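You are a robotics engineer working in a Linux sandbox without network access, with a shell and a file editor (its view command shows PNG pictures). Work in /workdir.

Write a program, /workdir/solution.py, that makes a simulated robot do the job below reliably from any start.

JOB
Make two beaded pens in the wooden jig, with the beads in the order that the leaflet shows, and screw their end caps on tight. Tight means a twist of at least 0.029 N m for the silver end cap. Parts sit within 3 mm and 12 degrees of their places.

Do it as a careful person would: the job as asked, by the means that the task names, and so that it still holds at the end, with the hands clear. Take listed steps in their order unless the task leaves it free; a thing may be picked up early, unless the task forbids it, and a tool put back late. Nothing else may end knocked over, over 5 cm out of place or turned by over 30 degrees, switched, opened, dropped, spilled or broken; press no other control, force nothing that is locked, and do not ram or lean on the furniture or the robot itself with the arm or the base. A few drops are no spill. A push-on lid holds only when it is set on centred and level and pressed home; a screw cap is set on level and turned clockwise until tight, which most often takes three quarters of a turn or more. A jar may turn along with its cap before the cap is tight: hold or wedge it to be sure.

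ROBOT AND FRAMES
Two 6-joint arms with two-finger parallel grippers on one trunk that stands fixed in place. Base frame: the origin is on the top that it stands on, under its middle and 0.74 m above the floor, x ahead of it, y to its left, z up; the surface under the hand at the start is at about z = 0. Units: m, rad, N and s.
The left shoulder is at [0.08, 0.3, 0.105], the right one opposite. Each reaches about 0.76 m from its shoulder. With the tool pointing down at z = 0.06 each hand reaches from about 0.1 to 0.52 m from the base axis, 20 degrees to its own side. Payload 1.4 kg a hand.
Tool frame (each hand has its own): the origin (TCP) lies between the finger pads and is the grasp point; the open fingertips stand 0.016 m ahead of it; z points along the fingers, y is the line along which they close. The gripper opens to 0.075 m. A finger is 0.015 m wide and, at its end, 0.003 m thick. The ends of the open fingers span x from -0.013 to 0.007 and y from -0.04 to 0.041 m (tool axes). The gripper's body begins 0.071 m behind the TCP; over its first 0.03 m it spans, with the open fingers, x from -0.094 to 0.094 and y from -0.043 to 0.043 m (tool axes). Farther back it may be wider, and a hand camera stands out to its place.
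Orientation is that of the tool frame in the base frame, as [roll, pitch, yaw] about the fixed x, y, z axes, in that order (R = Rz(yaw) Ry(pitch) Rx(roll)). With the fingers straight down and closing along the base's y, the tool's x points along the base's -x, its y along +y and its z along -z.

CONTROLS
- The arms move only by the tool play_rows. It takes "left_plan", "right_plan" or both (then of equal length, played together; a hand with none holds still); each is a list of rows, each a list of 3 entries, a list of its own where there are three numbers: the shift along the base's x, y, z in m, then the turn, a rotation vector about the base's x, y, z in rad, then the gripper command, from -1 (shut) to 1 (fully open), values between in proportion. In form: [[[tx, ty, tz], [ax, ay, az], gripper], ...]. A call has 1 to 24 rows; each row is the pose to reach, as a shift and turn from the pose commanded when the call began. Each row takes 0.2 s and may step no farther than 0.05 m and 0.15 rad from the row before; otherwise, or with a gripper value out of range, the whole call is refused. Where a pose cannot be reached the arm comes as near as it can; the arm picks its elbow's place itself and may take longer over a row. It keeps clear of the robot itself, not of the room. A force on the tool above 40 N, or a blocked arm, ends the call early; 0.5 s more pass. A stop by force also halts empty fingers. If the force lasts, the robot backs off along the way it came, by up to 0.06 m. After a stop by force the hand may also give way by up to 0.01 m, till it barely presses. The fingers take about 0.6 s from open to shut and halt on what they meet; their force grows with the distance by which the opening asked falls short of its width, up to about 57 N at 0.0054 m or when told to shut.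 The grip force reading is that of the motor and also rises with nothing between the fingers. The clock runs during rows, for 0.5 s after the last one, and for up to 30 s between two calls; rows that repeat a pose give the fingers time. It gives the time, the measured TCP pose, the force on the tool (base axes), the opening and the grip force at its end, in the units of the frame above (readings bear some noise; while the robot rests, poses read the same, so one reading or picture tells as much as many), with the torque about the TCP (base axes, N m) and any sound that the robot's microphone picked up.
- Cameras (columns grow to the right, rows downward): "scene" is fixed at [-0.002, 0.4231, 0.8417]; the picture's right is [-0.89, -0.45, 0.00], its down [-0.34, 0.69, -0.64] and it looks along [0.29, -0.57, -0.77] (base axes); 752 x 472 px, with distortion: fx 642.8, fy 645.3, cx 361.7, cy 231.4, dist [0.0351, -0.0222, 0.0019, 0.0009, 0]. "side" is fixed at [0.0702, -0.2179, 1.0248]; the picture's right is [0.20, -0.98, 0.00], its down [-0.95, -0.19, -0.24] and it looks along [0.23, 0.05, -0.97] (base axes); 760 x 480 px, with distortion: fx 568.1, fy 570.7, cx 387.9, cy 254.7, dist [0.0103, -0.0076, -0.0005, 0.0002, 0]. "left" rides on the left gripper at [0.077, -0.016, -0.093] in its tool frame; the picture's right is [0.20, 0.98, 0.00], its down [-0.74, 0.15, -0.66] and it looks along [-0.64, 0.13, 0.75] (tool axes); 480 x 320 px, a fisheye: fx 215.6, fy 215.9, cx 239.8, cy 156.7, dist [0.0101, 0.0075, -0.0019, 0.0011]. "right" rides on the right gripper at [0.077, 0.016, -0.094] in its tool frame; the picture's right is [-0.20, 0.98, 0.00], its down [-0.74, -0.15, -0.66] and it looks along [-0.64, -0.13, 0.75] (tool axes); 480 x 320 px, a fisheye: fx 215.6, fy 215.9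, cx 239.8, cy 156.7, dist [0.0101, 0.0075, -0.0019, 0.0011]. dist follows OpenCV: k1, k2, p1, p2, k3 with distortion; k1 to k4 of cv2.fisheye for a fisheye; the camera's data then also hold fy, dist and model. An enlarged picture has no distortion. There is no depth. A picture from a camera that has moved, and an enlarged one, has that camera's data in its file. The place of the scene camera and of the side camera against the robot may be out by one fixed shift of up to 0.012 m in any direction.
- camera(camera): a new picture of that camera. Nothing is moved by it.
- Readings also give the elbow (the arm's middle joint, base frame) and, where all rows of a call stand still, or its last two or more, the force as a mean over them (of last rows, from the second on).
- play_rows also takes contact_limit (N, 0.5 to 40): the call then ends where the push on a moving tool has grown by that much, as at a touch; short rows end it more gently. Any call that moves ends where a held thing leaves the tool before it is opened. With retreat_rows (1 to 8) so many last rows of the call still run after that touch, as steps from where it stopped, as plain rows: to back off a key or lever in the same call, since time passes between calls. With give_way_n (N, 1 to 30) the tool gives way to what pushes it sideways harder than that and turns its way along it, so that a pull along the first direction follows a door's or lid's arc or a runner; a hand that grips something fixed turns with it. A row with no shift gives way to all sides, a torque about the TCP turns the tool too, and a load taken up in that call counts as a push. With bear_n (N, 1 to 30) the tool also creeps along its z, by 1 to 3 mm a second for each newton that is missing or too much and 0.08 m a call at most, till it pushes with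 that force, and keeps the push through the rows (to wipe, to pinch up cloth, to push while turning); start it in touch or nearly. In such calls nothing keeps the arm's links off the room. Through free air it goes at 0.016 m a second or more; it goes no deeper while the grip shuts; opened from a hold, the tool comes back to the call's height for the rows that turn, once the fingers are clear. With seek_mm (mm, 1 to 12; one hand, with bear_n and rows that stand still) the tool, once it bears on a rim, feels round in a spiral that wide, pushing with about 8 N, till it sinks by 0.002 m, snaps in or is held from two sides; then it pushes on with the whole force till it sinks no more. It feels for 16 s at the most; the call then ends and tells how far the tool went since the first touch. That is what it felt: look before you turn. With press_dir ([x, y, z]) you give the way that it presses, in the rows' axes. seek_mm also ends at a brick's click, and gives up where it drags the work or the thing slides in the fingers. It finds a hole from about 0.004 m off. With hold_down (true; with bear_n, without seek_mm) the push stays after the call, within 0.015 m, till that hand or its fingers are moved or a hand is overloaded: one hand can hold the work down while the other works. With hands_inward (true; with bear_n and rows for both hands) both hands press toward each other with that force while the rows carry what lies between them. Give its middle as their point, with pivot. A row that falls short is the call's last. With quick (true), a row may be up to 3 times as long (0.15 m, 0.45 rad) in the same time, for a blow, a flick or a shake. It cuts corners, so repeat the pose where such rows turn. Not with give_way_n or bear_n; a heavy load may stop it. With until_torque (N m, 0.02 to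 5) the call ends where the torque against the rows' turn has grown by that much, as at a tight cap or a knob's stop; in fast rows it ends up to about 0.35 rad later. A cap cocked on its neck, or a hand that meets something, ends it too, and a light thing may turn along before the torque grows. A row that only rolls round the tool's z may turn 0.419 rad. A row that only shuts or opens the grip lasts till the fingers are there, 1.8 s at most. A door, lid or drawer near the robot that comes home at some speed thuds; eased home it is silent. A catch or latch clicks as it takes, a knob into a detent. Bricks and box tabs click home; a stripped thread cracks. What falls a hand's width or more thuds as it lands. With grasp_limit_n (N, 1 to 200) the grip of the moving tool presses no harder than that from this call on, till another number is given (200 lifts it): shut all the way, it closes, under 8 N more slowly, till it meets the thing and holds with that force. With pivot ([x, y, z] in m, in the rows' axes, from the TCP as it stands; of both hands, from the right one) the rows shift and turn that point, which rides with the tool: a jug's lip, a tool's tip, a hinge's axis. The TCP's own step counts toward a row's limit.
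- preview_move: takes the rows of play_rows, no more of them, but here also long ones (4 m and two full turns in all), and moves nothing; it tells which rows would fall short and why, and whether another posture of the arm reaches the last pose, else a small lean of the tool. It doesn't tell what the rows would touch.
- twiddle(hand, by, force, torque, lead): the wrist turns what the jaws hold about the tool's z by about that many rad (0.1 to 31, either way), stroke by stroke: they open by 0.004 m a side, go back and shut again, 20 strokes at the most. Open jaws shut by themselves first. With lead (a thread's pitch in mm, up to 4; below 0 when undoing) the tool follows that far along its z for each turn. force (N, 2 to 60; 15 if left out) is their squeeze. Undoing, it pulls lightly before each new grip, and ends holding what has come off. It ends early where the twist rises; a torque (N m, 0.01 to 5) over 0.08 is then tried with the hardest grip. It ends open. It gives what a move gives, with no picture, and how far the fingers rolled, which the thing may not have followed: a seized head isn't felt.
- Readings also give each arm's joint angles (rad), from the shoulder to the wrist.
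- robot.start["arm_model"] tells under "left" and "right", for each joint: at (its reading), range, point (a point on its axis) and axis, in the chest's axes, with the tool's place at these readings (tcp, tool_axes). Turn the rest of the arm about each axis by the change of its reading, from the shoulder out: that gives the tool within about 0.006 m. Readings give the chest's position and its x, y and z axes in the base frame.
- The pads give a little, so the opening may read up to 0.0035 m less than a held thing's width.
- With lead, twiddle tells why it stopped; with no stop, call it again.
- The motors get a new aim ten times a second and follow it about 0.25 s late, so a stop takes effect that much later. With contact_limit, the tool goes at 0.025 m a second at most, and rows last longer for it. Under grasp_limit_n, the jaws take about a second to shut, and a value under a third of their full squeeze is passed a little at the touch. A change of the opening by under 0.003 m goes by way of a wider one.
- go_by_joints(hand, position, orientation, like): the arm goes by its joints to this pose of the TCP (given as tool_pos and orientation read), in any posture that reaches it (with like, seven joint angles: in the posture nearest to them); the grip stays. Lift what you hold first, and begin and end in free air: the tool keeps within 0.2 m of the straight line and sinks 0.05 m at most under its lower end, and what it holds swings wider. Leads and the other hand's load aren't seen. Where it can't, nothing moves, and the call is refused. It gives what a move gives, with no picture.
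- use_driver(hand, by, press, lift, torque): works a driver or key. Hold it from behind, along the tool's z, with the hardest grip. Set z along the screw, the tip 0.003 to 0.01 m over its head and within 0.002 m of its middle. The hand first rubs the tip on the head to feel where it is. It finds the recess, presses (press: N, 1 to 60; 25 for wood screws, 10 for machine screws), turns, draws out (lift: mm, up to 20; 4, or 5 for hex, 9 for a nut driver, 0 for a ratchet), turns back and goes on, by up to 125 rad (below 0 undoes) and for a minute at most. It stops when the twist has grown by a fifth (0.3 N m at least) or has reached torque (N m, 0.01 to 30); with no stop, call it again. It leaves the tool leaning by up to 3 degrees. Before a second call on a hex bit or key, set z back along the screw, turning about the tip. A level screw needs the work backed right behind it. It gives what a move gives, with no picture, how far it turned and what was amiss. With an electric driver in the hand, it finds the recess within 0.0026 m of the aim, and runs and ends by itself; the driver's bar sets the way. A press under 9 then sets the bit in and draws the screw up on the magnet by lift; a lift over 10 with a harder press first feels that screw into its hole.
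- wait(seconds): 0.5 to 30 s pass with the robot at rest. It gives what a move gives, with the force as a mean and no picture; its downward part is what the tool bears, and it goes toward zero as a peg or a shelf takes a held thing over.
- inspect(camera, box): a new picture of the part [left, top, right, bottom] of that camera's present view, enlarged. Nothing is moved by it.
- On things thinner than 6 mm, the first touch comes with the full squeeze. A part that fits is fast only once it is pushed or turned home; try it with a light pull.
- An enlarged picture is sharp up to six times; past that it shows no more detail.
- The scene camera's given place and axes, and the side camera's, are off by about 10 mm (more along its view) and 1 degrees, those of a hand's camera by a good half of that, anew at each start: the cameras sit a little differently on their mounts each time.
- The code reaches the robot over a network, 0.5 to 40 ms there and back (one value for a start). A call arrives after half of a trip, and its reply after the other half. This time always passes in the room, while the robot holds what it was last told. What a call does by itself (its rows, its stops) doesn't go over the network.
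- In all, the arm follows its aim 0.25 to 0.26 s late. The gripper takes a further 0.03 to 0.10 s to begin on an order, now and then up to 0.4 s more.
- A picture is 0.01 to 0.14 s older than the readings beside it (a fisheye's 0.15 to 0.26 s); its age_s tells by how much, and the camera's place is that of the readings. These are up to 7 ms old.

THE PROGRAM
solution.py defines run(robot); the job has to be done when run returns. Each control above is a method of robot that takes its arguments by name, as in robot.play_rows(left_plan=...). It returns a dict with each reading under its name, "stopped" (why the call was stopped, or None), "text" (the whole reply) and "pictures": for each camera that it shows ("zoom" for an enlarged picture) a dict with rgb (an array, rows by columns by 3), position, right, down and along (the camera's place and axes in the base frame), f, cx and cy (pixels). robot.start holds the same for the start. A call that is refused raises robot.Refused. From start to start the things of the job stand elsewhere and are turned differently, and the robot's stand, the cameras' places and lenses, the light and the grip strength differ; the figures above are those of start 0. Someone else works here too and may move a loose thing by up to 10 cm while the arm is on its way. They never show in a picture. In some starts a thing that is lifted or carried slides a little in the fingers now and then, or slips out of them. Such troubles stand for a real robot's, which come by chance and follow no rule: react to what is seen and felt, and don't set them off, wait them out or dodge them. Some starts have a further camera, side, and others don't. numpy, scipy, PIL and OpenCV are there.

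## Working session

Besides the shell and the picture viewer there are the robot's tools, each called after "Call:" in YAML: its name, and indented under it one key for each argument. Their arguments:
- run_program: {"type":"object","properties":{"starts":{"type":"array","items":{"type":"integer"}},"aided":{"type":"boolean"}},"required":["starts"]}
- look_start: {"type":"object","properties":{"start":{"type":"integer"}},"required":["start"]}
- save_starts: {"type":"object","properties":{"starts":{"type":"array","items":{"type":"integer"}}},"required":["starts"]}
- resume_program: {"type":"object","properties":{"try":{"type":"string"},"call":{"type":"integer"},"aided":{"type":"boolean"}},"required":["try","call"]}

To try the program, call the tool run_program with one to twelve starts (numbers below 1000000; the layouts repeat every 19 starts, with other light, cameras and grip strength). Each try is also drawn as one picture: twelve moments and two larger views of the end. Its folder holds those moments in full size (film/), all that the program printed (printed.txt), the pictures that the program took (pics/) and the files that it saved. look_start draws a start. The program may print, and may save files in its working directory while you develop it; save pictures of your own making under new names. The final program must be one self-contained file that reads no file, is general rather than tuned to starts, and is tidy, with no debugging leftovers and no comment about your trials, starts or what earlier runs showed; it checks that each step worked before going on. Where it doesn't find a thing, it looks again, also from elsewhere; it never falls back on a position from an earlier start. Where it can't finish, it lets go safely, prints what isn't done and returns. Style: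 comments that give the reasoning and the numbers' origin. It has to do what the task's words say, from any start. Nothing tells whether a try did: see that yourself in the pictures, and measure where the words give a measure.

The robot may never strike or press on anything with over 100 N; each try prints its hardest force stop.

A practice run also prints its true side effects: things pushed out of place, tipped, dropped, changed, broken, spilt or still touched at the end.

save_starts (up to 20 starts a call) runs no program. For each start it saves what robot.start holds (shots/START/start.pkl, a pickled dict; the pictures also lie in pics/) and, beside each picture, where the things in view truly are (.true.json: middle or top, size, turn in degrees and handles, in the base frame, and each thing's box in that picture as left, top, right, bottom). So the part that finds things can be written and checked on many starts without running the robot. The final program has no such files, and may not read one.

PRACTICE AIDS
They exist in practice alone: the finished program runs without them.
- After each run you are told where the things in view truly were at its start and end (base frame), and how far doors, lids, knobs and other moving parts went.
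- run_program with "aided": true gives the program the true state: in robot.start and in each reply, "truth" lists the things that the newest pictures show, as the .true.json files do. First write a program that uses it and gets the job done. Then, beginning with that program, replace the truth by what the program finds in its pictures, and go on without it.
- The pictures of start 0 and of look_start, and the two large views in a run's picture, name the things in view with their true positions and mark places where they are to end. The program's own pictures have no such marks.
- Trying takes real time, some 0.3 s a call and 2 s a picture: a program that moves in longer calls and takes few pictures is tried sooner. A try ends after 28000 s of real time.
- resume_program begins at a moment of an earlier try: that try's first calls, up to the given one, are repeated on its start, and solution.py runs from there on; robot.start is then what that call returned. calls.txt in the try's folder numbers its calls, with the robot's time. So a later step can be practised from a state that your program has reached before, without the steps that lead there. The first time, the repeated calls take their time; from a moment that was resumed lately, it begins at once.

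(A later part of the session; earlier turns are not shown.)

```bash
cd /workdir; cat src/g_things.py src/h_survey.py src/h_y_fit.py
```

```text
# ---------------------------------------------------------------- the things of the job

class Pen:
    """A blank, by its point and its axes (x toward a corner of the barrel), and the parts on its rod."""

    def __init__(self, point, yaw):
        self.point, self.axes = point, turn(UP * yaw)
        self.parts = []
        self.sunk, self.tries, self.tight = 0.0, 0, False       # how the screwing of its cap has gone

    def along(self, length):
        return self.point + self.axes[:, 2] * length

    def filled(self):
        """How far from the point the free length of the rod begins."""
        return BARREL_TOP + sum(kind.height for kind in self.parts)

    def points(self):
        rings = [ring(BARREL if z < BARREL_TOP else DAISY.radius if z < self.filled() + 2 * MM else 3 * MM, z, 8)
                 for z in np.arange(0, max(PEN_LENGTH, self.filled()) + 2 * MM, 4 * MM)]
        return self.point + np.concatenate(rings) @ self.axes.T


class Rack:
    def __init__(self, middle, yaw):
        self.yaw, self.cloud = yaw, block(middle, yaw, RACK_SIZE)

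    def points(self):
        return self.cloud


class Grip:
    """A thing in a hand: its lowest point and its axes, both in the tool's axes."""

    def __init__(self, arm, kind, point, axes, fit=True):
        p, R = arm.pose()
        self.arm, self.kind, self.point, self.axes = arm, kind, R.T @ (point - p), R.T @ axes
        self.width = arm.width
        self.fit = fit      # whether it can go to its place as it is held

    def place(self):
        p, R = self.arm.pose()
        return p + R @ self.point, R @ self.axes

    def seen_at(self, point):
        p, R = self.arm.pose()
        self.point = R.T @ (point - p)

    def balls(self):
        rows = [(self.kind.height / 2, self.kind.radius)] if self.kind else \
            [(z, BARREL if z < BARREL_TOP else 4 * MM) for z in np.arange(6 * MM, PEN_LENGTH, 12 * MM)]
        return np.array([[*(self.point + self.axes[:, 2] * z), radius] for z, radius in rows])

    def covers(self, view):
        """What the fingers hide of it: from the side the near one does, their own camera looks between them."""
        p, R = self.arm.pose()
        side = (view.eye - p) @ R[:, 1]
        return finger_covers(view, p, R, self.arm.width, [np.sign(side)] * int(abs(side) > self.arm.width / 2))


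def barrel_outline(view, point, axes, low, high, ends=(False, False)):
    return shaft_outline(view, *(point + ring(BARREL, z, 6) @ axes.T for z in (low, high)), ends)


def rod_outline(view, top, axis, length, tip=True):
    axes = frame_about(axis)
    return shaft_outline(view, *(top + ring(ROD, z, 24) @ axes.T for z in (-length, 0)), (False, tip))


def pad_point(attitudes, height, radius=0.0):
    """The point between the pads that lies at this height when the fingertips, shut on a radius, touch the table."""
    x, y, z = np.moveaxis(-attitudes[..., 2, :], -1, 0)
    overhang = np.maximum(6 * MM * x, -5.5 * MM * x) + np.abs(y) * (radius + 2.5 * MM)
    depth = (height - overhang) / z
    # Less than 3 mm of the tips would hardly hold, so there the point moves toward their lower corner.
    aside = np.clip(np.maximum(3 * MM - depth, 0) * z * x / (x * x + 0.01), -4 * MM, 4 * MM)
    return np.stack([MM + aside, 0 * x, 15.5 * MM - depth - aside * x / z], -1)


def hole_outline(view, centre, yaw):
    return trace(hull(view.project(centre + ring(HOLE, 0, 6) @ turn(UP * yaw).T)), step=2.0)


def pixels_for(view, point, length):
    return view.focal[0] * length / norm(point - view.eye)


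def range_by_size(view, outline_at, guess, reach, grow, **options):
    """Place a thing from one picture: its direction by its outline's shift, its distance by the outline's size."""
    for reach, grow in ((pixels_for(view, guess, reach), grow), (5, 0.04)):
        fit = view.edges.fit(outline_at(guess), view.project(guess), reach, grow, **options)
        guess = view.eye + view.ray(fit.pixel) * norm(guess - view.eye) / fit.scale
    return guess, fit.share


def spot_part(view, kind, centre, axis, reach):
    """The place of a part along its line of sight, as far off as was thought, and the share of its outline."""
    fit = view.edges.fit(part_outline(view, kind, centre, axis, mouth=False), view.project(centre),
                         pixels_for(view, centre, reach), 0.05)
    return view.eye + view.ray(fit.pixel) * norm(centre - view.eye), fit.share


def gap_under(view, cap):
    """How high a cap is above the pink bead; off by up to 1 mm, but alike in pictures from one place."""
    below = cap - UP * (CAP.height + PINK.height) / 2
    outline = outside(part_outline(view, PINK, below, mouth=False), [hull(view.project(cap + CAP.body))])
    ray = view.ray(view.edges.fit(outline, view.project(below), pixels_for(view, below, 4 * MM), 0.03).pixel)
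    return below[2] - (view.eye + ray * norm(level(below - view.eye)) / norm(level(ray)))[2]


def bore_shows(view, kind, centre, axis):
    """Above zero if a bead's bore shows where this axis puts it, below if not; zero if no end faces the camera.

    The mouth of a bore is at least 40 % darker than the face round it.
    """
    facing = unit(view.eye - centre) @ axis
    if kind is CAP or abs(facing) < 0.3:
        return 0.0
    axes, top = frame_about(axis * np.sign(facing)), kind.height / 2
    mouth, face = (view.sample(view.logs[..., 2], view.project(centre + points @ axes.T))
                   for points in (ring(1.0 * MM, top - 0.6 * MM, 16), ring(3.9 * MM, top, 24)))
    return np.clip(np.percentile(face, 20) - mouth.mean() - 0.25, -0.25, 0.5)


def likely_axis(sightings, kind):
    """The axis of a part, from which of its ways of lying best explains the (view, centre) pairs."""
    leans = (75, 90, 107, 180) if kind is CAP else (45, 60, 75, 90)
    axes = [UP] + [turn(heading(yaw) * np.radians(lean)) @ UP
                   for lean in leans for yaw in np.arange(1 if lean == 180 else 24) * np.pi / 12]
    scores = np.zeros(len(axes))
    for (view, centre), (i, axis) in itertools.product(sightings, enumerate(axes)):
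        seen, share = spot_part(view, kind, centre, axis, 3 * MM)
        scores[i] += share + 0.5 * bore_shows(view, kind, seen, axis)
    log("axis", scores[0] / (scores[1:].max() + 1e-9), axes[scores[1:].argmax() + 1])
    scores[0] *= 1.04       # of so many wrong outlines one fits well by chance
    return axes[scores.argmax()]


def has_colour(view, kind, centre):
    """Whether a part shows the colour of its kind."""
    spots = np.concatenate([ring(r * kind.radius, 0, 24) for r in (0.3, 0.55, 0.7, 0.8)]) @ view.axes.T
    tint = view.sample(view.tint(), view.project(centre + spots))
    if kind.colour:
        return np.median(share_of(tint, kind.colour)) > 0.55
    gaudy = max(np.median(share_of(tint, other.colour)) for other in BEADS if other.colour)
    return gaudy < 0.55 and (np.mean(tint[:, 2] < -0.9) > 0.25) == (kind is DAISY)


class Track:
    """A point of a thing, followed through the pictures of both hands.

    The two cameras disagree by some millimetres, but alike for two things that are close together,
    so the gap between two tracked points is true to a fraction of a millimetre.
    """

    def __init__(self, outline, rise=0.2, **options):
        self.outline, self.options, self.rise = outline, options, rise
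        self.strays, self.fits = {}, []

    def find(self, views, guess, reach):
        """Across each view the outline tells the place far better than along the upright, which counts by `rise`."""
        rows, rays, self.fits = [], [], []
        for view in views:
            expected = guess + self.strays.get(view.arm, 0)
            self.fits.append(view.edges.fit(self.outline(view, expected), view.project(expected),
                                            pixels_for(view, guess, reach), **self.options))
            rays.append(view.ray(self.fits[-1].pixel))
            across = unit(np.cross(rays[-1], UP))
            rows += [(normal, normal @ view.eye) for normal in (across, self.rise * np.cross(across, rays[-1]))]
        point = np.linalg.lstsq(*map(np.array, zip(*rows)), rcond=None)[0]
        for view, ray in zip(views, rays):
            self.strays[view.arm] = view.eye + ray * (ray @ (point - view.eye)) - point
        return point

    @property
    def share(self):
        return min(fit.share for fit in self.fits)

    def axis(self, views, point, axis):
        """The thing's long axis, from how its outline had to be turned in each view."""
        normals = []
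        for view, fit in zip(views, self.fits):
            run = np.diff(view.project([point, point + 0.02 * axis]), axis=0)[0] @ [1, 1j] * np.exp(1j * fit.turn)
            normals.append(np.cross(view.ray(fit.pixel), view.ray(fit.pixel + [run.real, run.imag])))
        found = unit(np.cross(*normals))
        return found * np.sign(found @ axis)


# ---------------------------------------------------------------- the survey

# High postures that sweep the table between the arms, with the wrist rolled both ways to calibrate it.
SURVEY = np.array([(0, -0.45, 1.9, 1.48, 1.57, 0), (0.05, -0.25, 1.7, 1.48, 1.57, 1.0), (0, -0.05, 1.5, 1.47, 1.57, 0),
                   (0.25, 0, 1.47, 1.48, 1.6, -1.4), (0.3, 0.05, 1.2, 1.45, 1.57, 0), (0.75, 0.15, 1.3, 1.48, 1.85, 1.4),
                   (0.85, 0.1, 1.32, 1.45, 1.57, 0), (0.7, 0.1, 1.37, 1.48, 1.5, -1.6),
                   (1.2, -0.45, 1.9, 1.48, 1.57, -0.3), (0.6, -0.3, 1.75, 1.48, 1.57, 0)])
SWEEP = list(zip(SURVEY, SURVEY[[9, 8, 7, 6, 5, 4, 3, 2, 1, 0]]))       # one arm is out while the other is in


class Scene:
    """Where everything is, as far as the hand cameras have seen it."""

    def __init__(self, rig):
        self.rig, self.space, self.calibration = rig, Space(rig), Calibration(rig)
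        self.holes, self.yaw = [], None     # the jig's two holes, and the heading of its long side
        self.pens = [None, None]            # what stands in them
        self.rack, self.blanks, self.parts = None, [], []
        self.rejected = []                  # parts that a near look did not bear out
        self.boards = None
        self.stale = False                  # whether something is not where the map has it

    def update(self):
        self.space.things = [thing for thing in [self.rack] + self.blanks + self.parts + self.pens if thing]

    def pens_at(self, point):
        return [pen for pen in self.pens if pen and norm(level(pen.point - point)) < 0.02]

    def next_hole(self, arm):
        """The free hole that is farthest from an arm, so that it need not reach past the first pen later."""
        return max((index for index in (0, 1) if not self.pens[index]), key=lambda i: norm(self.holes[i] - arm.chain.base))

    def first_survey(self):
        """Sweep the table, calibrate the arms by the coloured beads and the fingertips, and map it."""
        rig, arms = self.rig, self.rig.arms
        rig.play({arm: [np.r_[arm.q[0], SURVEY[2, 1:]]] for arm in arms})
        for arm in arms:
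            arm.anchor()
        fingers = []
        for width, pictures in ((OPEN / 4, [(-1, 1)]), (OPEN, [(-1,), (1,)])):
            for arm in arms:
                arm.set_jaws(width)
            rig.play({arm: [SURVEY[0]] * 3 for arm in arms})
            for arm, sides in itertools.product(arms, pictures):
                p, R = arm.pose()
                view = arm.zoom(p + R @ [0, np.mean(sides) * arm.width / 2, 3 * MM], 0.02)
                fingers += [(view, side) for side in sides]
        views = []
        for postures in SWEEP:
            rig.play({arm: [q] for arm, q in zip(arms, postures)})
            views += [arm.look() for arm in arms]
        for arm in arms:
            own = [view for view in views if view.arm is arm]
            arm.wood = wood_colour(own)
            table = ndimage.binary_opening(np.any([bare(view.tint()) for view in own], 0), np.ones((5, 5)))
            arm.clear = ndimage.binary_erosion(table, np.ones((5, 5))).astype(np.float32)
        self.calibrate(views, fingers)
        holes = find_holes(views)
        if not holes:
            raise Trouble("the jig is not to be seen")
        self.holes, self.yaw = [np.r_[hole, JIG_SIZE[2]] for hole in holes], bearing(holes[1] - holes[0])
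        self.chart(views)

    def calibrate(self, views, fingers):
        """At first the rays to one bead scatter by centimetres, so grouping and fitting take turns, ever stricter."""
        sightings = {kind: bead_sightings(views, kind) for kind in BEADS if kind.colour}
        marks = []
        for radius, slack in ((0.04, 8), (0.015, 3), (0.008, 1), (0.008, 1)):
            fits = [fingertip(view, side, 20 if marks else 170) for view, side in fingers]
            self.calibration.tips = [(on_finger(PAD_CORNER, side, view.width), Sighting(view, view.direction(fit.pixel), 0.001))
                                     for (view, side), fit in zip(fingers, fits) if fit.share > 0.4]
            earlier, marks = marks, [part for kind in sightings for part in gather(kind, sightings[kind], radius)[:2]]
            if len(marks) < 3:
                raise Trouble("too few beads are in sight to calibrate the arms")
            for part in marks * (slack == 1):
                height = min(earlier, key=lambda old: norm(old.centre - part.centre)).centre[2]
                part.floor = BOARD_TOP * (height - part.kind.height / 2 > BOARD_TOP / 2)
            self.calibration.solve(marks, slack)
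            for view in views + [view for view, _ in fingers]:
                view.place()

    def survey_again(self):
        """Sweep the table once more, round what now stands in the jig."""
        views = []
        for arm in self.rig.arms:
            arm.set_jaws(OPEN)
            self.space.travel(self.rig.other(arm), TUCKED)
            for q in SURVEY[::-1]:
                if self.space.room(arm, q, beside=TUCKED)[0][0] > 0.02:
                    self.space.travel(arm, q)
                    views.append(arm.look())
        self.chart(views)

    def chart(self, views):
        """Map all that is loose from a sweep's pictures."""
        jig, pens = np.mean(self.holes, 0), [pen for pen in self.pens if pen]
        leaflet, jig_points = find_leaflet(views, jig), block(jig, self.yaw, JIG_SIZE)
        if len(pens) < 2:
            self.find_blanks(views)
        blocks = [jig_points] + [thing.points() for thing in pens + self.blanks + [self.rack] if thing]
        screens = [leaflet[leaflet[:, 2] > 0.015][::7]] + blocks
        low, high = overhead(views, TABLE, [7 * MM, 17 * MM], screens)
        self.boards = around(low["board"], 12 * MM, 22 * MM) > 0.5
        self.parts = []
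        for kind, spots in find_parts(low, high, jig, blocks).items():
            wanted = 2 - sum(kind in pen.parts for pen in pens)
            if kind.colour:
                spots = [part.centre[:2] for part in gather(kind, bead_sightings(views, kind, pens), 8 * MM)] + spots
            for spot in spots:
                taken = [part.centre for part in self.parts] + [part.centre for part in self.rejected if part.kind is kind]
                if sum(part.kind is kind for part in self.parts) < wanted and all(norm(spot - other[:2]) > 13 * MM for other in taken):
                    self.parts.append(Part(kind, np.r_[spot, self.floor(spot) + kind.height / 2]))
        known = [leaflet] + blocks + [[part.centre] for part in self.parts]
        self.space.fixed = cKDTree(np.concatenate([TRUNK, leaflet, jig_points, find_clutter(views, low, known, screens)]))
        self.stale = False
        self.update()
        log("chart", *[f"{p.kind.name[:3]}{p.centre[0]*1000:.0f},{p.centre[1]*1000:.0f}" for p in self.parts], *[b.point for b in self.blanks])

    def find_blanks(self, views):
        barrels = find_barrels(views)
        pair = best_pair(barrels, RACK_PITCH)
        if pair:
            self.rack = Rack(np.r_[np.mean(pair, 0), 0], bearing(pair[1] - pair[0]))
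        self.blanks = [Pen(np.r_[spot, SEAT], self.rack.yaw) for spot in pair or [spot for _, spot in barrels[:1]]]

    def floor(self, point):
        cell = np.clip(np.round((point[:2] - TABLE[0, 0]) / CELL).astype(int), 0, np.array(self.boards.shape) - 1)
        return BOARD_TOP * self.boards[tuple(cell)]


def bead_sightings(views, kind, pens=()):
    """The beads of a colour in wide pictures, but for those on the pens."""
    return [Sighting(view, view.direction(pixel), 0.0012) for view in views for pixel in coloured_beads(view, kind)
            if all(norm(view.project(pen.points()) - pixel).min() > 8 for pen in pens)]


# ---------------------------------------------------------------- fitting things together

LEAN = 0.15


class Seating:
    """Puts a blank into a hole of the jig. `arms` are the one that holds it and the one that watches.

    Its shoulder has only 0.4 mm of play, which is less than the arm can hit, and it would just stand on the rim.
    So it leans away from the hand, and its lowest corner is hooked into the hole while the cone bears on
    the near side. Pushed ahead, that corner runs into the hole's own, which centres the blank.
    """

    # Paths of the shoulder in mm ahead, to the left and up. Pressing down bends the soft wrist
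    # ahead by 0.8 mm for each mm, which they allow for.
    HOOK = [(0, 0, 9), (0, 0, 5), (-3, 0, 2), (-4, 0, -1), (-5, 0, -2)]
    PUSH = [(-3, 0, -4), (0, 0, -4), (1, 0, -4)]
    WIGGLE = [(1, 3, -4), (1, 6, -4), (1, 6, -4), (1, 0, -4), (1, -6, -4), (1, -6, -4), (1, 0, -4)]

    def __init__(self, arms, grip, hole, yaw):
        self.arms, self.arm, self.grip, self.hole = arms, grip.arm, grip, hole
        ahead = yaw + np.round((bearing(grip.place()[1][:, 0]) - yaw) / (np.pi / 3)) * np.pi / 3
        self.axes = turn(UP * ahead)
        self.blank = Track(self.outline, grow=0.04, swing=0.2, dark=True)
        self.mouth = Track(lambda view, centre: hole_outline(view, centre, yaw), rise=0.3, dark=True)

    def shoulder(self):
        point, axes = self.grip.place()
        return point + axes[:, 2] * SHOULDER

    def outline(self, view, shoulder):
        axes, sunk = self.grip.place()[1], max(self.hole[2] + 2 * MM - self.shoulder()[2], 0)
        outline = barrel_outline(view, shoulder - axes[:, 2] * SHOULDER, axes, SHOULDER + sunk, 0.052, (not sunk, False))
        return outside(outline, self.grip.covers(view))

    def measure(self, reach):
        """See how the blank sits in the fingers, in which it turns at a push of 2 N, and where the hole is."""
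        views = [arm.zoom(self.hole + 0.022 * UP, 0.036) for arm in self.arms]
        axes, above = self.grip.place()[1], self.shoulder()[2] > self.hole[2] + 8 * MM
        seen = self.blank.find(views, self.shoulder(), reach)
        axis = self.blank.axis(views, seen, axes[:, 2])
        rim = self.mouth.find(views, self.hole, min(reach, 8 * MM)) if above else self.hole
        log("pen", self.blank.share, self.mouth.share, seen - rim, seen - self.shoulder(), axis - axes[:, 2])
        if self.blank.share < 0.45 or self.mouth.share < 0.35:
            self.arms[1].barred.append(self.arms[1].q)
            raise Trouble("the blank and its hole are not seen well enough")
        if not above:
            seen = seen + axis * (axis @ (self.shoulder() - seen))
        self.hole, self.grip.axes = rim, self.arm.pose()[1].T @ frame_about(axis, axes[:, 0])
        self.grip.seen_at(seen - axis * SHOULDER)

    def move(self, path, lean, pace=4 * MM):
        """Take the shoulder to a place or along a path. Returns how high it then is (mm)."""
        point = self.grip.point + self.grip.axes[:, 2] * SHOULDER
        R, places = self.axes @ turn(EY * lean) @ self.grip.axes.T, self.hole + np.array(path) @ self.axes.T * MM
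        if places.ndim == 1:
            self.arm.line(places, R, point, pace)
        else:
            self.arm.follow(self.arm.postures(places - R @ point, [R] * len(path), self.arm.q)[0])
        self.arm.rig.settle()
        log("move", (self.shoulder() - self.hole) @ self.axes) if np.min(path) < 0 else None
        return (self.shoulder() - self.hole)[2] / MM

    def hook_in(self):
        """Whether the shoulder has gone into the hole; leaning, it jams 2 to 4 mm deep."""
        self.move((0, 0, 17), LEAN)
        if self.move(self.HOOK, LEAN) > 3:
            return False
        return self.move(self.PUSH, LEAN) < -2 or self.move(self.WIGGLE, LEAN) < -1.5

    def push_home(self):
        if self.move((-3, 0, -8), 0, 3 * MM) > -2.7:
            return False
        self.measure(6 * MM)
        if norm(level(self.shoulder() - self.hole)) > 3 * MM:
            return False
        self.move((0, 0, -8), 0)
        return self.move((0, 0, (SEAT + SHOULDER - JIG_SIZE[2]) / MM), 0, 3 * MM) < -15

    def work_in(self):
        self.move((0, 0, 28), LEAN, 6 * MM)
        self.measure(14 * MM)
        for _ in range(5):
            self.move((0, 0, 17), LEAN)
            self.measure(6 * MM)
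            if self.hook_in() and self.push_home():
                return
            self.arm.shift((self.hole[2] + 17 * MM - self.shoulder()[2]) * UP, pace=4 * MM)
        raise Trouble("the blank does not go into the jig")
```

```bash
cd /workdir; sed -n 1,300p src/i_job.py
```

```text
# ---------------------------------------------------------------- the job

AROUND = np.radians(np.arange(-180, 180, 10))
TILTS = np.array([-0.6, -0.45, -0.3, -0.1, 0.1, 0.25, 0.35, 0.45, 0.55, 0.66])      # beyond these the hand meets the table
DETOUR = 7          # the cost of setting a part down to take it anew
PINCH = 15          # N
HELD_AT = 66 * MM   # a blank is held so far from its point: the fingers then clear the rack and the jig
PITCH = 0.5 * MM    # of the cap's thread
STROKE_STEP = np.radians(5)
PATIENCE = 30       # steps without progress before the job is given up
Pick = namedtuple("Pick", "cost arm posture attitude direct")


class Job:
    def __init__(self, robot):
        self.rig = Rig(robot)
        self.scene = Scene(self.rig)
        self.space = self.scene.space

    # ---- choosing postures

    def rate(self, arm, stages, attitudes, width, spare=()):
        """The postures at some stages (places of the TCP) for each attitude, and the cost of them all.

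        The attitudes may differ from stage to stage.
        """
        attitudes = np.broadcast_to(attitudes, np.shape(stages) + (3,))
        postures, cost = np.zeros(attitudes.shape[:2] + (6,)), np.zeros(attitudes.shape[1])
        for q, places, R in zip(postures, stages, attitudes):
            live = np.flatnonzero(np.isfinite(cost))
            if len(live):
                q[live], reached = arm.postures(places[live], R[live])
                cost[live[~reached]], live = np.inf, live[reached]
            if len(live):
                gap, crowding = self.space.room(arm, q[live], width, spare, beside=TUCKED)
                cost[live] += crowding + 30 * (gap < -1.5 * MM) + np.maximum(1 - arm.leeway(q[live]) / 0.2, 0) ** 2
        return postures.swapaxes(0, 1), cost + arm.dread(postures[0])

    def stations(self, arm, point, target, heights, attitudes, width, spare=()):
        """Postures that bring a point of the tool down to these heights above the target, and their costs."""
        stages = target + np.outer(heights, UP)[:, None] - attitudes @ point
        q, cost = self.rate(arm, stages, attitudes, width, spare)
        # With the elbow nearly straight, a small step of the tool is a big one of the joints, and it strays.
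        return q, cost + contortion(q) + 15 * np.maximum(0.9 - q[:, :, 2].min(1), 0)

    def blank_stations(self, arm, point, axes, hole):
        """The stations for a blank that is held so: leaning above the hole and at its rim, then upright and home."""
        corners = turn(np.outer(self.scene.yaw + np.arange(6) * np.pi / 3, UP))
        attitudes = np.array([corners @ turn(EY * lean) @ axes.T for lean in (LEAN, LEAN, 0)])
        heights = 40 * MM, 0, SEAT + SHOULDER - JIG_SIZE[2]
        return self.stations(arm, point + axes[:, 2] * SHOULDER, hole, heights, attitudes, 0.02)

    def outlooks(self, arm, target, tilts, distances, spare):
        """Postures from which a camera looks at the target: their costs, lines of sight, and points on those."""
        options = np.array(list(itertools.product(AROUND, tilts, distances)))
        attitudes = np.array([attitude(yaw, tilt) for yaw, tilt, _ in options])
        eyes = target - attitudes @ arm.lens_axes[:, 2] * options[:, 2:]
        posts, cost = self.rate(arm, [eyes - attitudes @ arm.lens], attitudes, OPEN)
        posts = np.r_[posts[cost < 30, 0], [arm.q]]
        cost = np.r_[cost[cost < 30] + 0.4, arm.dread(arm.q)]
        eyes, axes = arm.camera(posts)
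        sight = unit(target - eyes)
        lines = target - sight[:, None] * np.arange(0.03, 0.19, 0.008)[:, None]
        cost += 8 * norm(target - eyes) + 30 * ((sight * axes[:, :, 2]).sum(1) < 0.97)
        cost += 3 * np.maximum(1 - self.space.gaps(lines, spare).min(1) / 0.012, 0)
        return posts, cost, sight, lines

    def look_round(self, target, tilts, spare, count):
        """Enlarged pictures of the target from several sides, by whichever hand gets there best."""
        outlooks = {arm: self.outlooks(arm, target, tilts, (0.18, 0.24), spare) for arm in self.rig.arms}
        for _ in range(count):
            arm = min(outlooks, key=lambda arm: outlooks[arm][1].min())
            posts, cost, sight, _ = outlooks[arm]
            if cost.min() > 30:
                return
            post, side = posts[cost.argmin()], bearing(sight[cost.argmin()])
            for _, cost, sight, _ in outlooks.values():
                cost += 3 * np.cos(bearing(sight) - side) ** 4
            arm.set_jaws(OPEN)
            self.space.travel(arm, post)
            yield arm.zoom(target, 0.028)

    def take_posts(self, holder, target, stations, costs):
        """Bring the load to the best station, and the other hand to where its camera sees it from another side."""
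        watcher = self.rig.other(holder)
        posts, cost, sight, lines = self.outlooks(watcher, target, (0.2, 0.45, 0.7), (0.19, 0.23, 0.28),
                                                  self.scene.pens_at(target))
        cost += 3 * np.maximum(-sight[:, 2] - 0.5, 0)
        options = []
        for index in np.argsort(costs)[:min(8, (costs < 30).sum())]:
            station = stations[index]
            gap, crowding = np.swapaxes([self.space.room(watcher, posts, OPEN, beside=q) for q in station], 0, 1)
            centres, radii = balls(holder, station[1], holder.width)
            hidden = gaps_between(lines, centres[0], radii).min(1)
            # From ahead and aside the fingers hide least, and the two views still cross well.
            apart = np.abs(wrap(bearing(sight) - bearing(target - holder.camera(station[1])[0])))
            total = costs[index] + cost + crowding.max(0) + 30 * (gap.min(0) < 4 * MM) + ((apart - 2.05) / 0.5) ** 2 \
                + 3 * np.maximum(1 - hidden / 0.004, 0)
            options.append((total.min(), station, posts[total.argmin()]))
        total, station, post = cheapest(options, 30, Trouble("no posture serves both hands at the jig"))
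        log("posts", holder.side, total, np.sort(costs)[0], station[:, 2] / 1000)
        self.space.travel(holder, *station)
        if np.any(post != watcher.q):
            watcher.set_jaws(OPEN)
            self.space.travel(watcher, post, others_yield=False)
        return [holder, watcher]

    def let_go(self, grip, width):
        grip.arm.open(width)
        grip.arm.grip = None

    # ---- blanks

    def fetch_blank(self):
        """Draw a blank out of the rack, or out of the jig where it does not sit right."""
        scene, options = self.scene, []
        # The tool leans far enough for the rod to pass the gripper's body.
        for arm, tilt in itertools.product(self.rig.arms, (0.82, 0.95)):
            R = attitude(0, tilt)
            onward = self.blank_stations(arm, 4 * MM * UP - R[2] * HELD_AT, R.T, scene.holes[scene.next_hole(arm)])[1]
            for pen in scene.blanks:
                # The pads have to meet two flats; if they are a little off, the blank turns to suit them.
                poses = np.array(list(itertools.product(np.arange(6) * np.pi / 3, (-0.17, 0, 0.17))))
                attitudes = np.array([attitude(bearing(pen.axes[:, 0]) + yaw, tilt) for yaw in poses.sum(1)])
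                places = pen.along(HELD_AT) - attitudes[:, :, 2] * 4 * MM
                stages = [places - attitudes[:, :, 2] * 0.055, places, places + 0.055 * UP]
                q, cost = self.rate(arm, stages, attitudes, 0.036, [pen])
                cost += 3 * np.abs(poses[:, 1]) + tilt + onward.min()
                options.append((cost.min(), arm, pen, q[cost.argmin()], attitudes[cost.argmin()]))
        cost, arm, pen, q, R = cheapest(options, 40, Lost("no blank is within reach"))
        arm.set_jaws(0.036)
        self.space.travel(arm, *q)
        foot = RACK_SIZE[2] - SEAT
        middle = (foot + BARREL_TOP) / 2
        view = arm.zoom(pen.along(middle), 0.045)
        found, share = range_by_size(
            view, lambda at: barrel_outline(view, at - UP * middle, pen.axes, foot, BARREL_TOP, (True, True)),
            pen.along(middle), 0.015, 0.1, swing=0.06, dark=True)
        log("blank", arm.side, cost, share, found - pen.along(middle))
        if share < 0.5:
            raise Lost("the blank is not where it was seen")
        pen.point = found - UP * middle
        place = pen.along(HELD_AT) - R[:, 2] * 4 * MM
        arm.line(place, R)
        arm.nudge(np.zeros(3), place, 1.0 * MM, 2 * MM, tries=3)
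        arm.shut(40)
        log("width", arm.width)
        if not 8.5 * MM < arm.width < 13 * MM:
            arm.open(0.036)
            arm.shift(-0.055 * R[:, 2])
            raise Lost("the fingers missed the blank")
        arm.grip = Grip(arm, None, pen.point, frame_about(UP, R[:, 2]))
        scene.blanks.remove(pen)
        scene.update()
        arm.shift(0.06 * UP, pace=8 * MM)

    def seat_blank(self, grip):
        scene, arm = self.scene, grip.arm
        index = scene.next_hole(arm)
        arms = self.take_posts(arm, scene.holes[index], *self.blank_stations(arm, grip.point, grip.axes, scene.holes[index]))
        station, seating = arm.q, Seating(arms, grip, scene.holes[index], scene.yaw)
        try:
            seating.work_in()
        except Trouble:
            arm.barred.append(station)
            arm.shift((seating.hole[2] + 0.04 - seating.shoulder()[2]) * UP, pace=4 * MM)
            raise
        pen = Pen(seating.hole - (JIG_SIZE[2] - SEAT) * UP, bearing(seating.axes[:, 0]))
        top = Track(lambda view, at: barrel_outline(view, at - UP * BARREL_TOP, pen.axes, 0.045, BARREL_TOP, (False, True)),
                    grow=0.04, swing=0.06, dark=True)
        for _ in range(3):
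            place, R = arm.pose()
            self.let_go(grip, 0.036)
            arm.shift(-0.06 * R[:, 2])
            found = top.find([a.zoom(pen.along(0.065), 0.036) for a in arms], pen.along(BARREL_TOP), 0.018)
            proud = found[2] - pen.along(BARREL_TOP)[2]
            log("seated", top.share, found - pen.along(BARREL_TOP))
            if max(fit.share for fit in top.fits) < 0.5:
                raise Lost("the blank did not stay in the jig")
            if top.share < 0.5 or proud < 3 * MM:
                break
            arm.line(place + proud * UP, R)
            arm.shut(40)
            arm.line(place - 2 * MM * UP, R, pace=3 * MM)
        if top.share > 0.5:
            pen.axes = frame_about(found - pen.point, pen.axes[:, 0])
        scene.pens[index] = pen
        scene.update()

    # ---- beads and caps

    def plan_pick(self, part, pen):
        """The best hand and attitude for a part, and whether it can go to the pen as it is held then."""
        yaws = AROUND if abs(part.axis[2]) > 0.99 else bearing(part.axis) + np.add.outer([0, np.pi], [-0.15, 0, 0.15]).ravel()
        plan = self.best_pick(part, pen, TILTS, yaws, [0.0])
        if plan.cost > 30:
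            # A hand reaches some centimetres farther if its camera nearly touches the table and it leans sideways.
            stretched = self.best_pick(part, None, (0.6, 0.66, 0.72), yaws, np.arange(-4, 5) * 0.17)
            plan = min(plan, stretched, key=lambda option: option.cost)
        return plan

    def best_pick(self, part, pen, tilts, yaws, banks):
        kind, options = part.kind, []
        poses = np.array([(yaw, tilt, bank) for tilt in tilts for yaw in yaws for bank in banks])
        attitudes = np.array([attitude(*pose) for pose in poses])
        offsets = np.einsum("nij,nj->ni", attitudes, pad_point(attitudes, part.rest(), kind.radius))
        places = part.centre - offsets
        for arm in self.rig.arms:
            q, cost = self.rate(arm, [places + 0.055 * UP, places + 3 * MM * UP], attitudes, opening(kind), [part])
            cost += contortion(q) + 6 * np.abs(attitudes[:, 2, 1])
            cost += 4 * np.maximum(arm.chain.low[2] + 0.3 - q[:, 0, 2], 0)
            cost += sum(6 * (norm(turn_of(attitudes @ R.T)) < 0.3) for R in part.failed)
            onward = np.full(len(poses), DETOUR, float)
            if part.axis is not UP:
                lean = np.abs(upright_tilt(kind, part.axis @ attitudes))
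                cost += 8 * np.maximum(lean - TILTS[-1], 0) + 20 * (part.axis @ attitudes)[:, 1] ** 2
            elif pen:
                # A tilt serves at the pen if three headings do; under 0.15 the gripper's body would hide the rod.
                above = self.rate(arm, [pen.along(PEN_LENGTH + 0.02) - offsets], attitudes, 2 * kind.radius)[1]
                above = np.repeat(np.sort(above.reshape(len(tilts), -1))[:, 2], len(yaws)) + 2 * np.abs(poses[:, 1] - 0.5)
                onward = np.where(poses[:, 1] > 0.15, np.minimum(above, DETOUR), DETOUR)
            best = (cost + onward).argmin()
            options.append(Pick(cost[best] + onward[best], arm, q[best], attitudes[best], onward[best] < DETOUR))
        return min(options, key=lambda option: option.cost)

    def examine(self, part):
        """Tell how a part lies, from steep views of three sides."""
        kind, sightings = part.kind, []
        for view in self.look_round(part.centre, (-0.35, -0.1, 0.15), [part], 3):
            seen, share = spot_part(view, kind, part.centre, UP, 14 * MM)
            if share > 0.2 and has_colour(view, kind, seen):
                sightings.append((view, seen))
            elif not sightings:
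                break
        part.axis, part.examined = likely_axis(sightings, kind), True
        found = [(view, *spot_part(view, kind, seen, part.axis, 3 * MM)) for view, seen in sightings]
        log("examined", part.axis, *[share for _, _, share in found])
        if max([share for _, _, share in found], default=0) < 0.5:
            self.scene.rejected.append(part)
            raise Lost(f"the {kind.name} is not where it was seen")
        height = self.scene.floor(part.centre) + part.rest()
        part.centre = np.median([view.on_plane(view.project(seen), height) for view, seen, _ in found], 0)

    def look_at(self, arm, part, R):
        """Where a part is for the hand just above it; None if it is not seen to lie as was thought."""
        kind, pad = part.kind, pad_point(R, part.rest(), part.kind.radius)
        options = []
        for height in (0.028, 0.07):        # from low down, something may stand in the way
            arm.line(part.centre + height * UP, R, pad)
            view = arm.zoom(part.centre, 0.028)
            seen, _ = spot_part(view, kind, part.centre, part.axis, 15 * MM)
            seen, share = range_by_size(view, lambda at: part_outline(view, kind, at, part.axis), seen, 3 * MM, 0.08)
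            bore = bore_shows(view, kind, seen, part.axis)
            log("seen", share, bore, has_colour(view, kind, seen), seen - part.centre)
            # Of a cap on its side, no more than half matches the outline of one that stands.
            likely = share > 0.4 if part.examined else share > 0.56 and (kind is CAP or bore > 0)
            if likely and has_colour(view, kind, seen):
                # The size tells the distance better than the table does, whose height the arm knows only roughly.
                toward = view.on_plane(view.project(seen), part.centre[2]) - seen
                options.append((share, seen + unit(toward) * min(norm(toward) / 4, 1.5 * MM)))
                if share > 0.56:
                    break
        return max(options, key=lambda option: option[0], default=(0, None))[1]

    def fetch_part(self, pen, kind):
        part = next((part for part in self.scene.parts if part.kind is kind), None)
        if part is None:
            self.scene.rejected.clear()
            raise Lost(f"no {kind.name} is to be seen")
        cost, arm, q, R, direct = self.plan_pick(part, pen)
        log("pick", part.centre, part.axis, arm.side, cost, bearing(R[:, 1]) - np.pi / 2, np.arcsin(-R[2, 0]), direct)
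        if cost > 60:
            self.scene.rejected.append(part)
            raise Lost(f"the {kind.name} is out of reach")
        arm.set_jaws(opening(kind))
        self.space.travel(arm, *q)
        centre = self.look_at(arm, part, R)
        if centre is None:
            part.failed += [R] * part.examined
            return self.examine(part)
        pad = pad_point(R, part.rest(), kind.radius)
        arm.line(centre + 0.012 * UP, R, pad)
        arm.nudge(pad, centre + 0.012 * UP, 1.2 * MM, 3 * MM, tries=3)
        # Aiming a little low lets the fingertips rest on the table, which sets their height better than the joints can.
        arm.line(centre - 2.5 * MM * UP, R, pad, pace=6 * MM)
        p, reached = arm.pose()
        log("down", p + reached @ pad - centre)
        arm.shut(PINCH)
        log("width", arm.width)
        if not holds(arm, kind, 3.5 * MM):
            part.failed.append(R)
            part.examined = False
            arm.open(opening(kind))
            arm.shift(0.04 * UP)
            raise Trouble(f"the fingers missed the {kind.name}")
        p, R = arm.pose()
        centre = p + R @ (R.T @ (centre - p) * [1, 0, 1])
        axis = unit(R @ (R.T @ part.axis * [1, 0, 1])) if part.axis is not UP else UP
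```

```bash
cd /workdir; sed -n 300,600p src/i_job.py; cat dev/tail.txt dev/mk.sh
```

```text
        axis = unit(R @ (R.T @ part.axis * [1, 0, 1])) if part.axis is not UP else UP
        axis = -axis if kind is not CAP and axis @ R[:, 2] > 0 else axis
        arm.grip = Grip(arm, kind, centre - axis * kind.height / 2, frame_about(axis), direct and holds(arm, kind, 1.8 * MM))
        self.scene.parts.remove(part)
        self.scene.update()
        arm.shift(0.05 * UP)

    def free_spots(self, arm, point, height, attitudes, room):
        """Free places on the table, and the postures that set a point of the tool down there in these attitudes.

        Returns their costs, postures, attitudes, places, and the directions from the nearest arm's base.
        They lie well within reach, even if a thing is then moved by a hand's width.
        """
        ways = np.array([heading(yaw) * reach for reach in (0.27, 0.31, 0.35, 0.39) for yaw in np.linspace(-1.0, 0.3, 8)])
        ways = np.r_[ways, ways * [1, -1, 1]]
        spots = np.repeat([other.chain.base for other in self.rig.arms], len(ways) // 2, 0) + ways
        free = np.flatnonzero(self.space.gaps(spots + room * UP) > room - 1 * MM)
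        which, how = np.repeat(free, len(attitudes)), np.tile(np.arange(len(attitudes)), len(free))
        places = spots[which] + height * UP - attitudes[how] @ point
        q, cost = self.rate(arm, [places + 0.05 * UP, places + 3 * MM * UP], attitudes[how], arm.width + 14 * MM)
        return cost + contortion(q) + norm(spots[which] - arm.pose()[0]), q, attitudes[how], spots[which], unit(ways[which])

    def put_down(self, grip):
        """Set a part down in a free place where a hand gets at it well, and as nearly upright as the table allows."""
        arm, kind = grip.arm, grip.kind
        axis = grip.axes[:, 2]
        bank = np.arctan(axis[1] / (axis[2] - 1e-9))
        upright, middle = upright_tilt(kind, turn(EX * bank) @ axis), grip.point + axis * kind.height / 2
        tips = np.concatenate([on_finger(FINGER_TIP, side, grip.width) for side in (-1, 1)])
        options = []
        for tilt in {np.clip(upright, low, TILTS[-1]) for low in (-0.6, -0.3)}:
            attitudes, lean = np.array([attitude(yaw, tilt, bank) for yaw in AROUND[::2]]), abs(upright - tilt)
            lowest = max(Part(kind, middle, axis=attitudes[0] @ axis).rest(), ((middle - tips) @ attitudes[0, 2]).max())
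            cost, q, R, spots, outward = self.free_spots(arm, middle, lowest, attitudes, 0.06)
            # If it falls back on its side, the end that belongs on top is to face an arm.
            cost += 8 * lean + 2 * (lean > 0.4) * (unit(level(R @ axis)) * outward).sum(1)
            options += zip(cost, q, R, spots + lowest * UP, [lean] * len(cost))
        cost, q, R, spot, lean = cheapest(options, 45, Trouble(f"there is no place to put the {kind.name} down"))
        log("put", spot, cost, upright, lean)
        self.space.travel(arm, *q)
        arm.line(spot - 1 * MM * UP, R, middle, pace=8 * MM)
        p, R = arm.pose()
        part = Part(kind, level(p + R @ middle), axis=UP if lean < 0.7 else unit(level(R @ axis)))
        part.centre[2] = part.rest()
        self.let_go(grip, opening(kind))
        arm.shift(0.05 * UP)
        self.scene.parts.insert(0, part)
        self.scene.update()

    def lay_down(self, grip):
        """Lay a blank on the table, as nearly flat as the hand can turn it."""
        arm, attitudes = grip.arm, np.array([attitude(yaw, TILTS[0]) for yaw in AROUND[::2]])
        height = max(-attitudes[0, 2] @ grip.point + 3 * MM, 0.016)
        options = zip(*self.free_spots(arm, np.zeros(3), height, attitudes, 0.1))
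        _, q, R, spot, _ = cheapest(options, 45, Trouble("there is no place to lay the blank down"))
        self.space.travel(arm, *q)
        arm.line(spot + height * UP, R, pace=8 * MM)
        self.let_go(grip, 0.03)
        arm.shift(0.05 * UP)

    def thread(self, grip, pen):
        arm, kind, tip = grip.arm, grip.kind, pen.along(PEN_LENGTH)
        grip.fit = False        # should this fail, the part is set down and taken anew
        attitudes = turn(np.outer(AROUND, UP)) @ grip.axes.T
        arms = self.take_posts(arm, tip, *self.stations(arm, grip.point, tip, (25 * MM, 3 * MM), attitudes, grip.width + 0.01, [pen]))
        arm.line(tip + 10 * MM * UP, point=grip.point)

        def held_outline(view, mouth):
            axis = grip.place()[1][:, 2]
            return outside(part_outline(view, kind, mouth + axis * kind.height / 2, axis), grip.covers(view))

        def free_rod(view, top):
            mouth, axes = grip.place()
            cover = hull(view.project(mouth + held.strays[view.arm] + (kind.body + UP * kind.height / 2) @ axes.T))
            return outside(rod_outline(view, top, pen.axes[:, 2], min(PEN_LENGTH - pen.filled(), 0.03)),
                           [cover] + grip.covers(view))

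        held, rod = Track(held_outline, grow=0.03), Track(free_rod, swing=0.04)

        def look():
            return [a.zoom(tip - 2 * MM * UP, 0.028) for a in arms]

        def measure(reach):
            nonlocal tip
            views = look()
            mouth = held.find(views, grip.place()[0], reach)
            grip.seen_at(mouth)
            tip = rod.find(views, tip, reach)
            log("rod", held.share, rod.share, mouth - tip, grip.point, tip, held.strays[arm], rod.strays[arm])
            return mouth - tip if min(held.share, rod.share) > 0.3 else None

        def line_up():
            """Bring the mouth over the tip, where a dip of the shoulder leads onto it. Returns their gap."""
            for _ in range(4):
                arm.nudge(grip.point, tip - 3 * MM * arm.dip_line(grip.point)[0], 0.4 * MM, 1 * MM)
                gap = measure(2.5 * MM)
                gap = measure(10 * MM) if gap is None else gap
                if gap is None or norm(level(gap + gap[2] * arm.dip_line(grip.point)[0])) < 0.7 * MM < gap[2]:
                    break
            return gap

        gap = measure(10 * MM)
        for _ in range(4):
            gap = None if gap is None else line_up()
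            if gap is None:
                arms[1].barred.append(arms[1].q)
                raise Trouble(f"the {kind.name} and the rod are not seen well enough")
            arm.dip(grip.point, gap[2] + 6 * MM)
            gap = held.find(look(), grip.place()[0], 4 * MM) - tip
            log("dip", grip.place()[0] - tip, held.share, gap, arm.force / 1000)
            if gap[2] < -1.8 * MM and norm(level(gap)) < 4 * MM:
                break
            arm.dip(grip.point, -7 * MM)
        else:
            raise Trouble(f"the {kind.name} does not go onto the rod")
        pen.axes = frame_about(tip - pen.point, pen.axes[:, 0])
        pen.point = tip - pen.axes[:, 2] * PEN_LENGTH
        self.let_go(grip, opening(kind))
        arm.shift(0.03 * UP - 0.02 * arm.pose()[1][:, 2])
        if not self.sits_on(pen, kind, min(pen.filled(), CAP_SEAT), arms[1]):
            raise Lost(f"the {kind.name} did not stay on the rod")
        pen.parts.append(kind)
        self.scene.update()

    def sits_on(self, pen, kind, length, *watchers):
        """Whether a part is seen on a pen, so far from its point."""
        centre = pen.along(length + kind.height / 2)
        views = (arm.zoom(centre, 0.028) for arm in watchers)
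        for view in itertools.chain(views, self.look_round(centre, (0.45, 0.7), [pen], 2)):
            seen, share = spot_part(view, kind, centre, UP, 7 * MM)
            log("on", share, seen - centre, has_colour(view, kind, seen))
            if share > 0.4 and has_colour(view, kind, seen):
                return True
        return False

    # ---- screwing

    def strokes(self, pen, centre):
        """The runs of headings through which a hand can turn the cap, clockwise; the longer, the cheaper."""
        options, yaws = [], np.arange(np.pi, -np.pi, -STROKE_STEP)
        for arm, tilt in itertools.product(self.rig.arms, (0.35, 0.45, 0.55, 0.65, 0.75)):
            attitudes = np.array([attitude(yaw, tilt) for yaw in yaws])
            pad = pad_point(attitudes[0], CAP.height / 2 - 1 * MM)
            q, cost = self.rate(arm, [centre + rise * UP - attitudes @ pad for rise in (0.025, 0)], attitudes, 0.03, [pen])
            runs, count = ndimage.label((cost - arm.dread(q[:, 0]) < 1.2) & (arm.leeway(q).min(1) > 0.07))
            for run in range(1, count + 1):
                index = np.flatnonzero(runs == run)
                index = index[max(0, (len(index) - 23) // 2):][:23]
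                options.append((5 * tilt - len(index) + arm.dread(q[index[0], 0]), arm, q[index[0]], attitudes[index], pad))
        return options

    def screw(self, pen):
        """Turn the cap, stroke by stroke, till it has sunk by its thread's length and the fingers slip on it.

        The thread is four turns of 0.5 mm. Pinched with 16 N the cap slips at 0.07 N m: over twice the twist
        that is asked for, and too little to wrench the pen round in the jig.
        """
        centre = pen.along(CAP_SEAT + CAP.height / 2)
        _, arm, q, attitudes, pad = cheapest(self.strokes(pen, centre), -3, Trouble("no hand can turn the cap"))
        log("strokes", arm.side, len(attitudes), np.arcsin(-attitudes[0][2, 0]))
        self.space.travel(self.rig.other(arm), TUCKED)
        arm.set_jaws(0.03)
        self.space.travel(arm, *q)
        arm.line(centre + 0.012 * UP, attitudes[0], pad)

        def sweep(order):
            arm.follow(arm.postures(centre - order @ pad, order, arm.q)[0][::-2][::-1])

        turns, misses, gaps, before = 0, 0, [], pen.sunk
        while not pen.tight and turns < 8 and misses < 3:
            view = arm.zoom(centre - 6 * MM * UP, 0.02)
            cap, share = range_by_size(view, lambda at: part_outline(view, CAP, at), centre, 6 * MM, 0.04)
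            if share > 0.35:
                gaps.append((turns, gap_under(view, cap)))
                # One picture tells the cap's direction well, but its distance only roughly.
                centre = view.eye + unit(cap - view.eye) * (0.8 * norm(centre - view.eye) + 0.2 * norm(cap - view.eye))
            log("cap", turns, share, gaps[-1][1] * 1000 if gaps else 0, cap - centre, pen.sunk * 1000)
            if not turns:
                arm.line(centre, attitudes[0], pad)
            arm.nudge(pad, centre, 1.5 * MM, 1 * MM, tries=3)
            arm.shut(16)
            if holds(arm, CAP, 1.8 * MM):
                sweep(attitudes)
            log("stroke", arm.width)
            if holds(arm, CAP, 1.8 * MM):
                turns, misses = turns + (len(attitudes) - 1) * STROKE_STEP / (2 * np.pi), 0
            else:
                misses += 1
            arm.open(0.03)
            # It counts as tight if it had already sunk most of the way a turn and a half ago.
            earlier = [gap for then, gap in gaps if 0.9 < turns - then < 2.2]
            if len(gaps) > 3 and earlier:
                pen.sunk = before + np.median([gap + PITCH * then for then, gap in gaps[:3]]) - np.median(earlier)
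            pen.tight = turns > 5 and pen.sunk > 1.3 * MM
            if not pen.tight and norm(turn_of(arm.pose()[1] @ attitudes[0].T)) > 0.2:
                sweep(attitudes[::-1])
        arm.shift(0.025 * UP)
        if not pen.tight:
            arm.barred.append(q[0])
            pen.tries += 1
            if not self.sits_on(pen, CAP, CAP_SEAT):
                pen.parts.remove(CAP)
                pen.sunk = pen.tries = 0
                raise Lost("the cap has come off")
            raise Trouble("the cap is not seen to sink")

    # ---- the order of the steps

    def next_step(self):
        scene = self.scene
        grip = next((arm.grip for arm in self.rig.arms if arm.grip), None)
        if not scene.holes:
            return scene.first_survey, ()
        if scene.stale:
            return scene.survey_again, ()
        if None in scene.pens:
            return (self.seat_blank, (grip,)) if grip else (self.fetch_blank, ())
        for pen in scene.pens:
            if CAP in pen.parts and not pen.tight and pen.tries < 3:
                return self.screw, (pen,)
        pen = min(scene.pens, key=lambda pen: len(pen.parts))
        if grip:
            return (self.thread, (grip, pen)) if grip.fit else (self.put_down, (grip,))
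        if CAP not in pen.parts:
            return self.fetch_part, (pen, (BEADS + (CAP,))[len(pen.parts)])

    def undone(self):
        pens = [pen for pen in self.scene.pens if pen]
        return ["a blank is not in the jig"] * (2 - len(pens)) \
            + [f"a pen lacks its {kind.name}" for pen in pens for kind in (BEADS + (CAP,))[len(pen.parts):]] \
            + ["an end cap is not tight" for pen in pens if CAP in pen.parts and not pen.tight]

    def attempt(self, step, *arguments):
        try:
            step(*arguments)
        except (Trouble, self.rig.robot.Refused, ValueError, IndexError, cv2.error) as trouble:
            # The last three come of pictures that show nothing to fit.
            log("TROUBLE", trouble, "" if isinstance(trouble, Trouble) else traceback.format_exc()[-700:])
            print(f"Trouble: {trouble}")
            self.scene.stale |= isinstance(trouble, Lost)
            for arm in self.rig.arms:
                if arm.grip and arm.width < 4 * MM:
                    arm.grip, self.scene.stale = None, True

    def do(self):
        tried = Counter()
        while (step := self.next_step()) and tried[state := tuple(self.undone())] < PATIENCE:
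            tried[state] += 1
            self.attempt(step[0], *step[1])
        for arm in self.rig.arms:
            if arm.grip:
                self.attempt(self.put_down if arm.grip.kind else self.lay_down, arm.grip)
            self.attempt(self.space.travel, arm, TUCKED)
        print("Not done: " + "; ".join(self.undone()) if self.undone() else "Both pens are made.")
        log("LEFT", *self.undone())


def cheapest(options, limit, trouble):
    """Of some tuples that begin with a cost, the cheapest."""
    best = min(options, key=lambda option: option[0], default=[np.inf])
    if best[0] > limit:
        raise trouble
    return best


def contortion(postures):
    """A small cost for a wrist that is bent sideways or rolled, where the calibration holds less well."""
    return 0.15 * (postures[:, 0, 5] ** 2 + (postures[:, 0, 4] - np.pi / 2) ** 2)


def opening(kind):
    return 2 * kind.radius + 14 * MM


def holds(arm, kind, within):
    """Whether the fingers' opening is that of a part; the pads give by about 0.7 mm."""
    return abs(arm.width - 2 * kind.radius + 0.7 * MM) < within


def upright_tilt(kind, axis):
    """The tool's tilt at which a part with this axis in the tool stands. A bead may stand on either end."""
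    tilt = np.arctan2(-axis[..., 0], -axis[..., 2])
    return tilt if kind is CAP else wrap(2 * tilt) / 2


def run(robot):
    Job(robot).do()


# ================= dev harness
import sys, os, pickle, io, traceback, time
sys.path.insert(0, '/workdir/dev')
from rec import Rec, read
ROB = [None]; NFIT = [0]; LOGF = [None]
def log(*a):
    def f(x):
        if isinstance(x, np.ndarray): return '[' + ' '.join('%.1f' % (v * 1000) for v in x.ravel()) + ']'
        if isinstance(x, (float, np.floating)): return '%.3g' % x
        return str(x)
    r = ROB[0]; line = '%d/%ds f%d ' % (r.n + r.base, r.t, NFIT[0]) + ' '.join(map(f, a)) if r else ' '.join(map(f, a))
    if LOGF[0]: LOGF[0].write(line + '\n'); LOGF[0].flush()
    else: print(line)
class Pk(pickle.Pickler):
    def persistent_id(s, o):
        if isinstance(o, Rec): return 'ROB'
        if o is UP: return 'UP'
        if isinstance(o, (type, Kind)):
            for k, v in globals().items():
                if v is o and (isinstance(o, Kind) or o.__module__ == Job.__module__): return k
class Up(pickle.Unpickler):
    def persistent_load(s, k): return ROB[0] if k == 'ROB' else globals()[k]
View.__getstate__ = lambda s: {k: v for k, v in s.__dict__.items() if k not in ('edges', 'logs')}
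def checkpoint(job):
    if ROB[0].robot:
        with open('ck%04d.pkl' % (ROB[0].n + ROB[0].base), 'wb') as f: Pk(f).dump(job)
_fit = Edges.fit
FITS = []
def fit(s, outline, anchor, reach, *a, **k):
    f = _fit(s, outline, anchor, reach, *a, **k); v = s.view
    if getattr(v, 'num', None) is None: v.num = NFIT[0]; NFIT[0] += 1; v.over = v.rgb.copy()
    if len(outline) and (reach < 12 or not getattr(v, 'twice', 0)) and not globals().get('QUIET'):
        z = ((outline[:, :2] - anchor) @ [1, 1j]) * f.scale * np.exp(1j * f.turn); p = np.round(np.c_[z.real, z.imag] + f.pixel).astype(int)
        p = p[v.holds(p)]; v.over[p[:, 1], p[:, 0]] = (0, 255, 0) if f.share > 0.4 else (255, 0, 0)
        cv2.imwrite(FITDIR + '/%03d.jpg' % v.num, v.over[::-1, ::-1, ::-1], [1, 92])
    return f
View.__getstate__ = lambda s: {k: v for k, v in s.__dict__.items() if k not in ('edges', 'logs', 'over', 'num')}
Edges.fit = fit
_next = Job.next_step
def next_step(s):
    if s.scene.holes: checkpoint(s)
    st = _next(s)
    if st: log('STEP', st[0].__name__, *[getattr(x, 'name', x) for x in st[1] if not isinstance(x, (Pen, Grip))])
    return st
Job.next_step = next_step
def run(robot, ck=None):
    global FITDIR
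    ck = ck or CK; FITDIR = 'fit' if not isinstance(robot, Rec) else '/workdir/tmp/fit'; os.makedirs(FITDIR, exist_ok=True)
    ROB[0] = robot if isinstance(robot, Rec) else Rec(robot); ROB[0].t = 0
    if ROB[0].robot: LOGF[0] = open('log.txt', 'w')
    ROB[0].base = int(ck[-8:-4]) - ROB[0].n if ck else 0
    try:
        job = Up(open('/workdir/runs/' + ck, 'rb')).load() if ck else Job(ROB[0])
        ROB[0].job = job
        (DEV if 'DEV' in globals() else Job.do)(job)
    except SystemExit: pass
    except BaseException:
        log(traceback.format_exc()[-1500:])
    log('END')
#!/bin/bash
# dev build: mk.sh [checkpoint] [extra file]
cd /workdir; (cat src/*.py dev/tail.txt; echo "CK='$1'"; [ -n "$2" ] && cat $2) > solution.py; python3 -m py_compile solution.py
```

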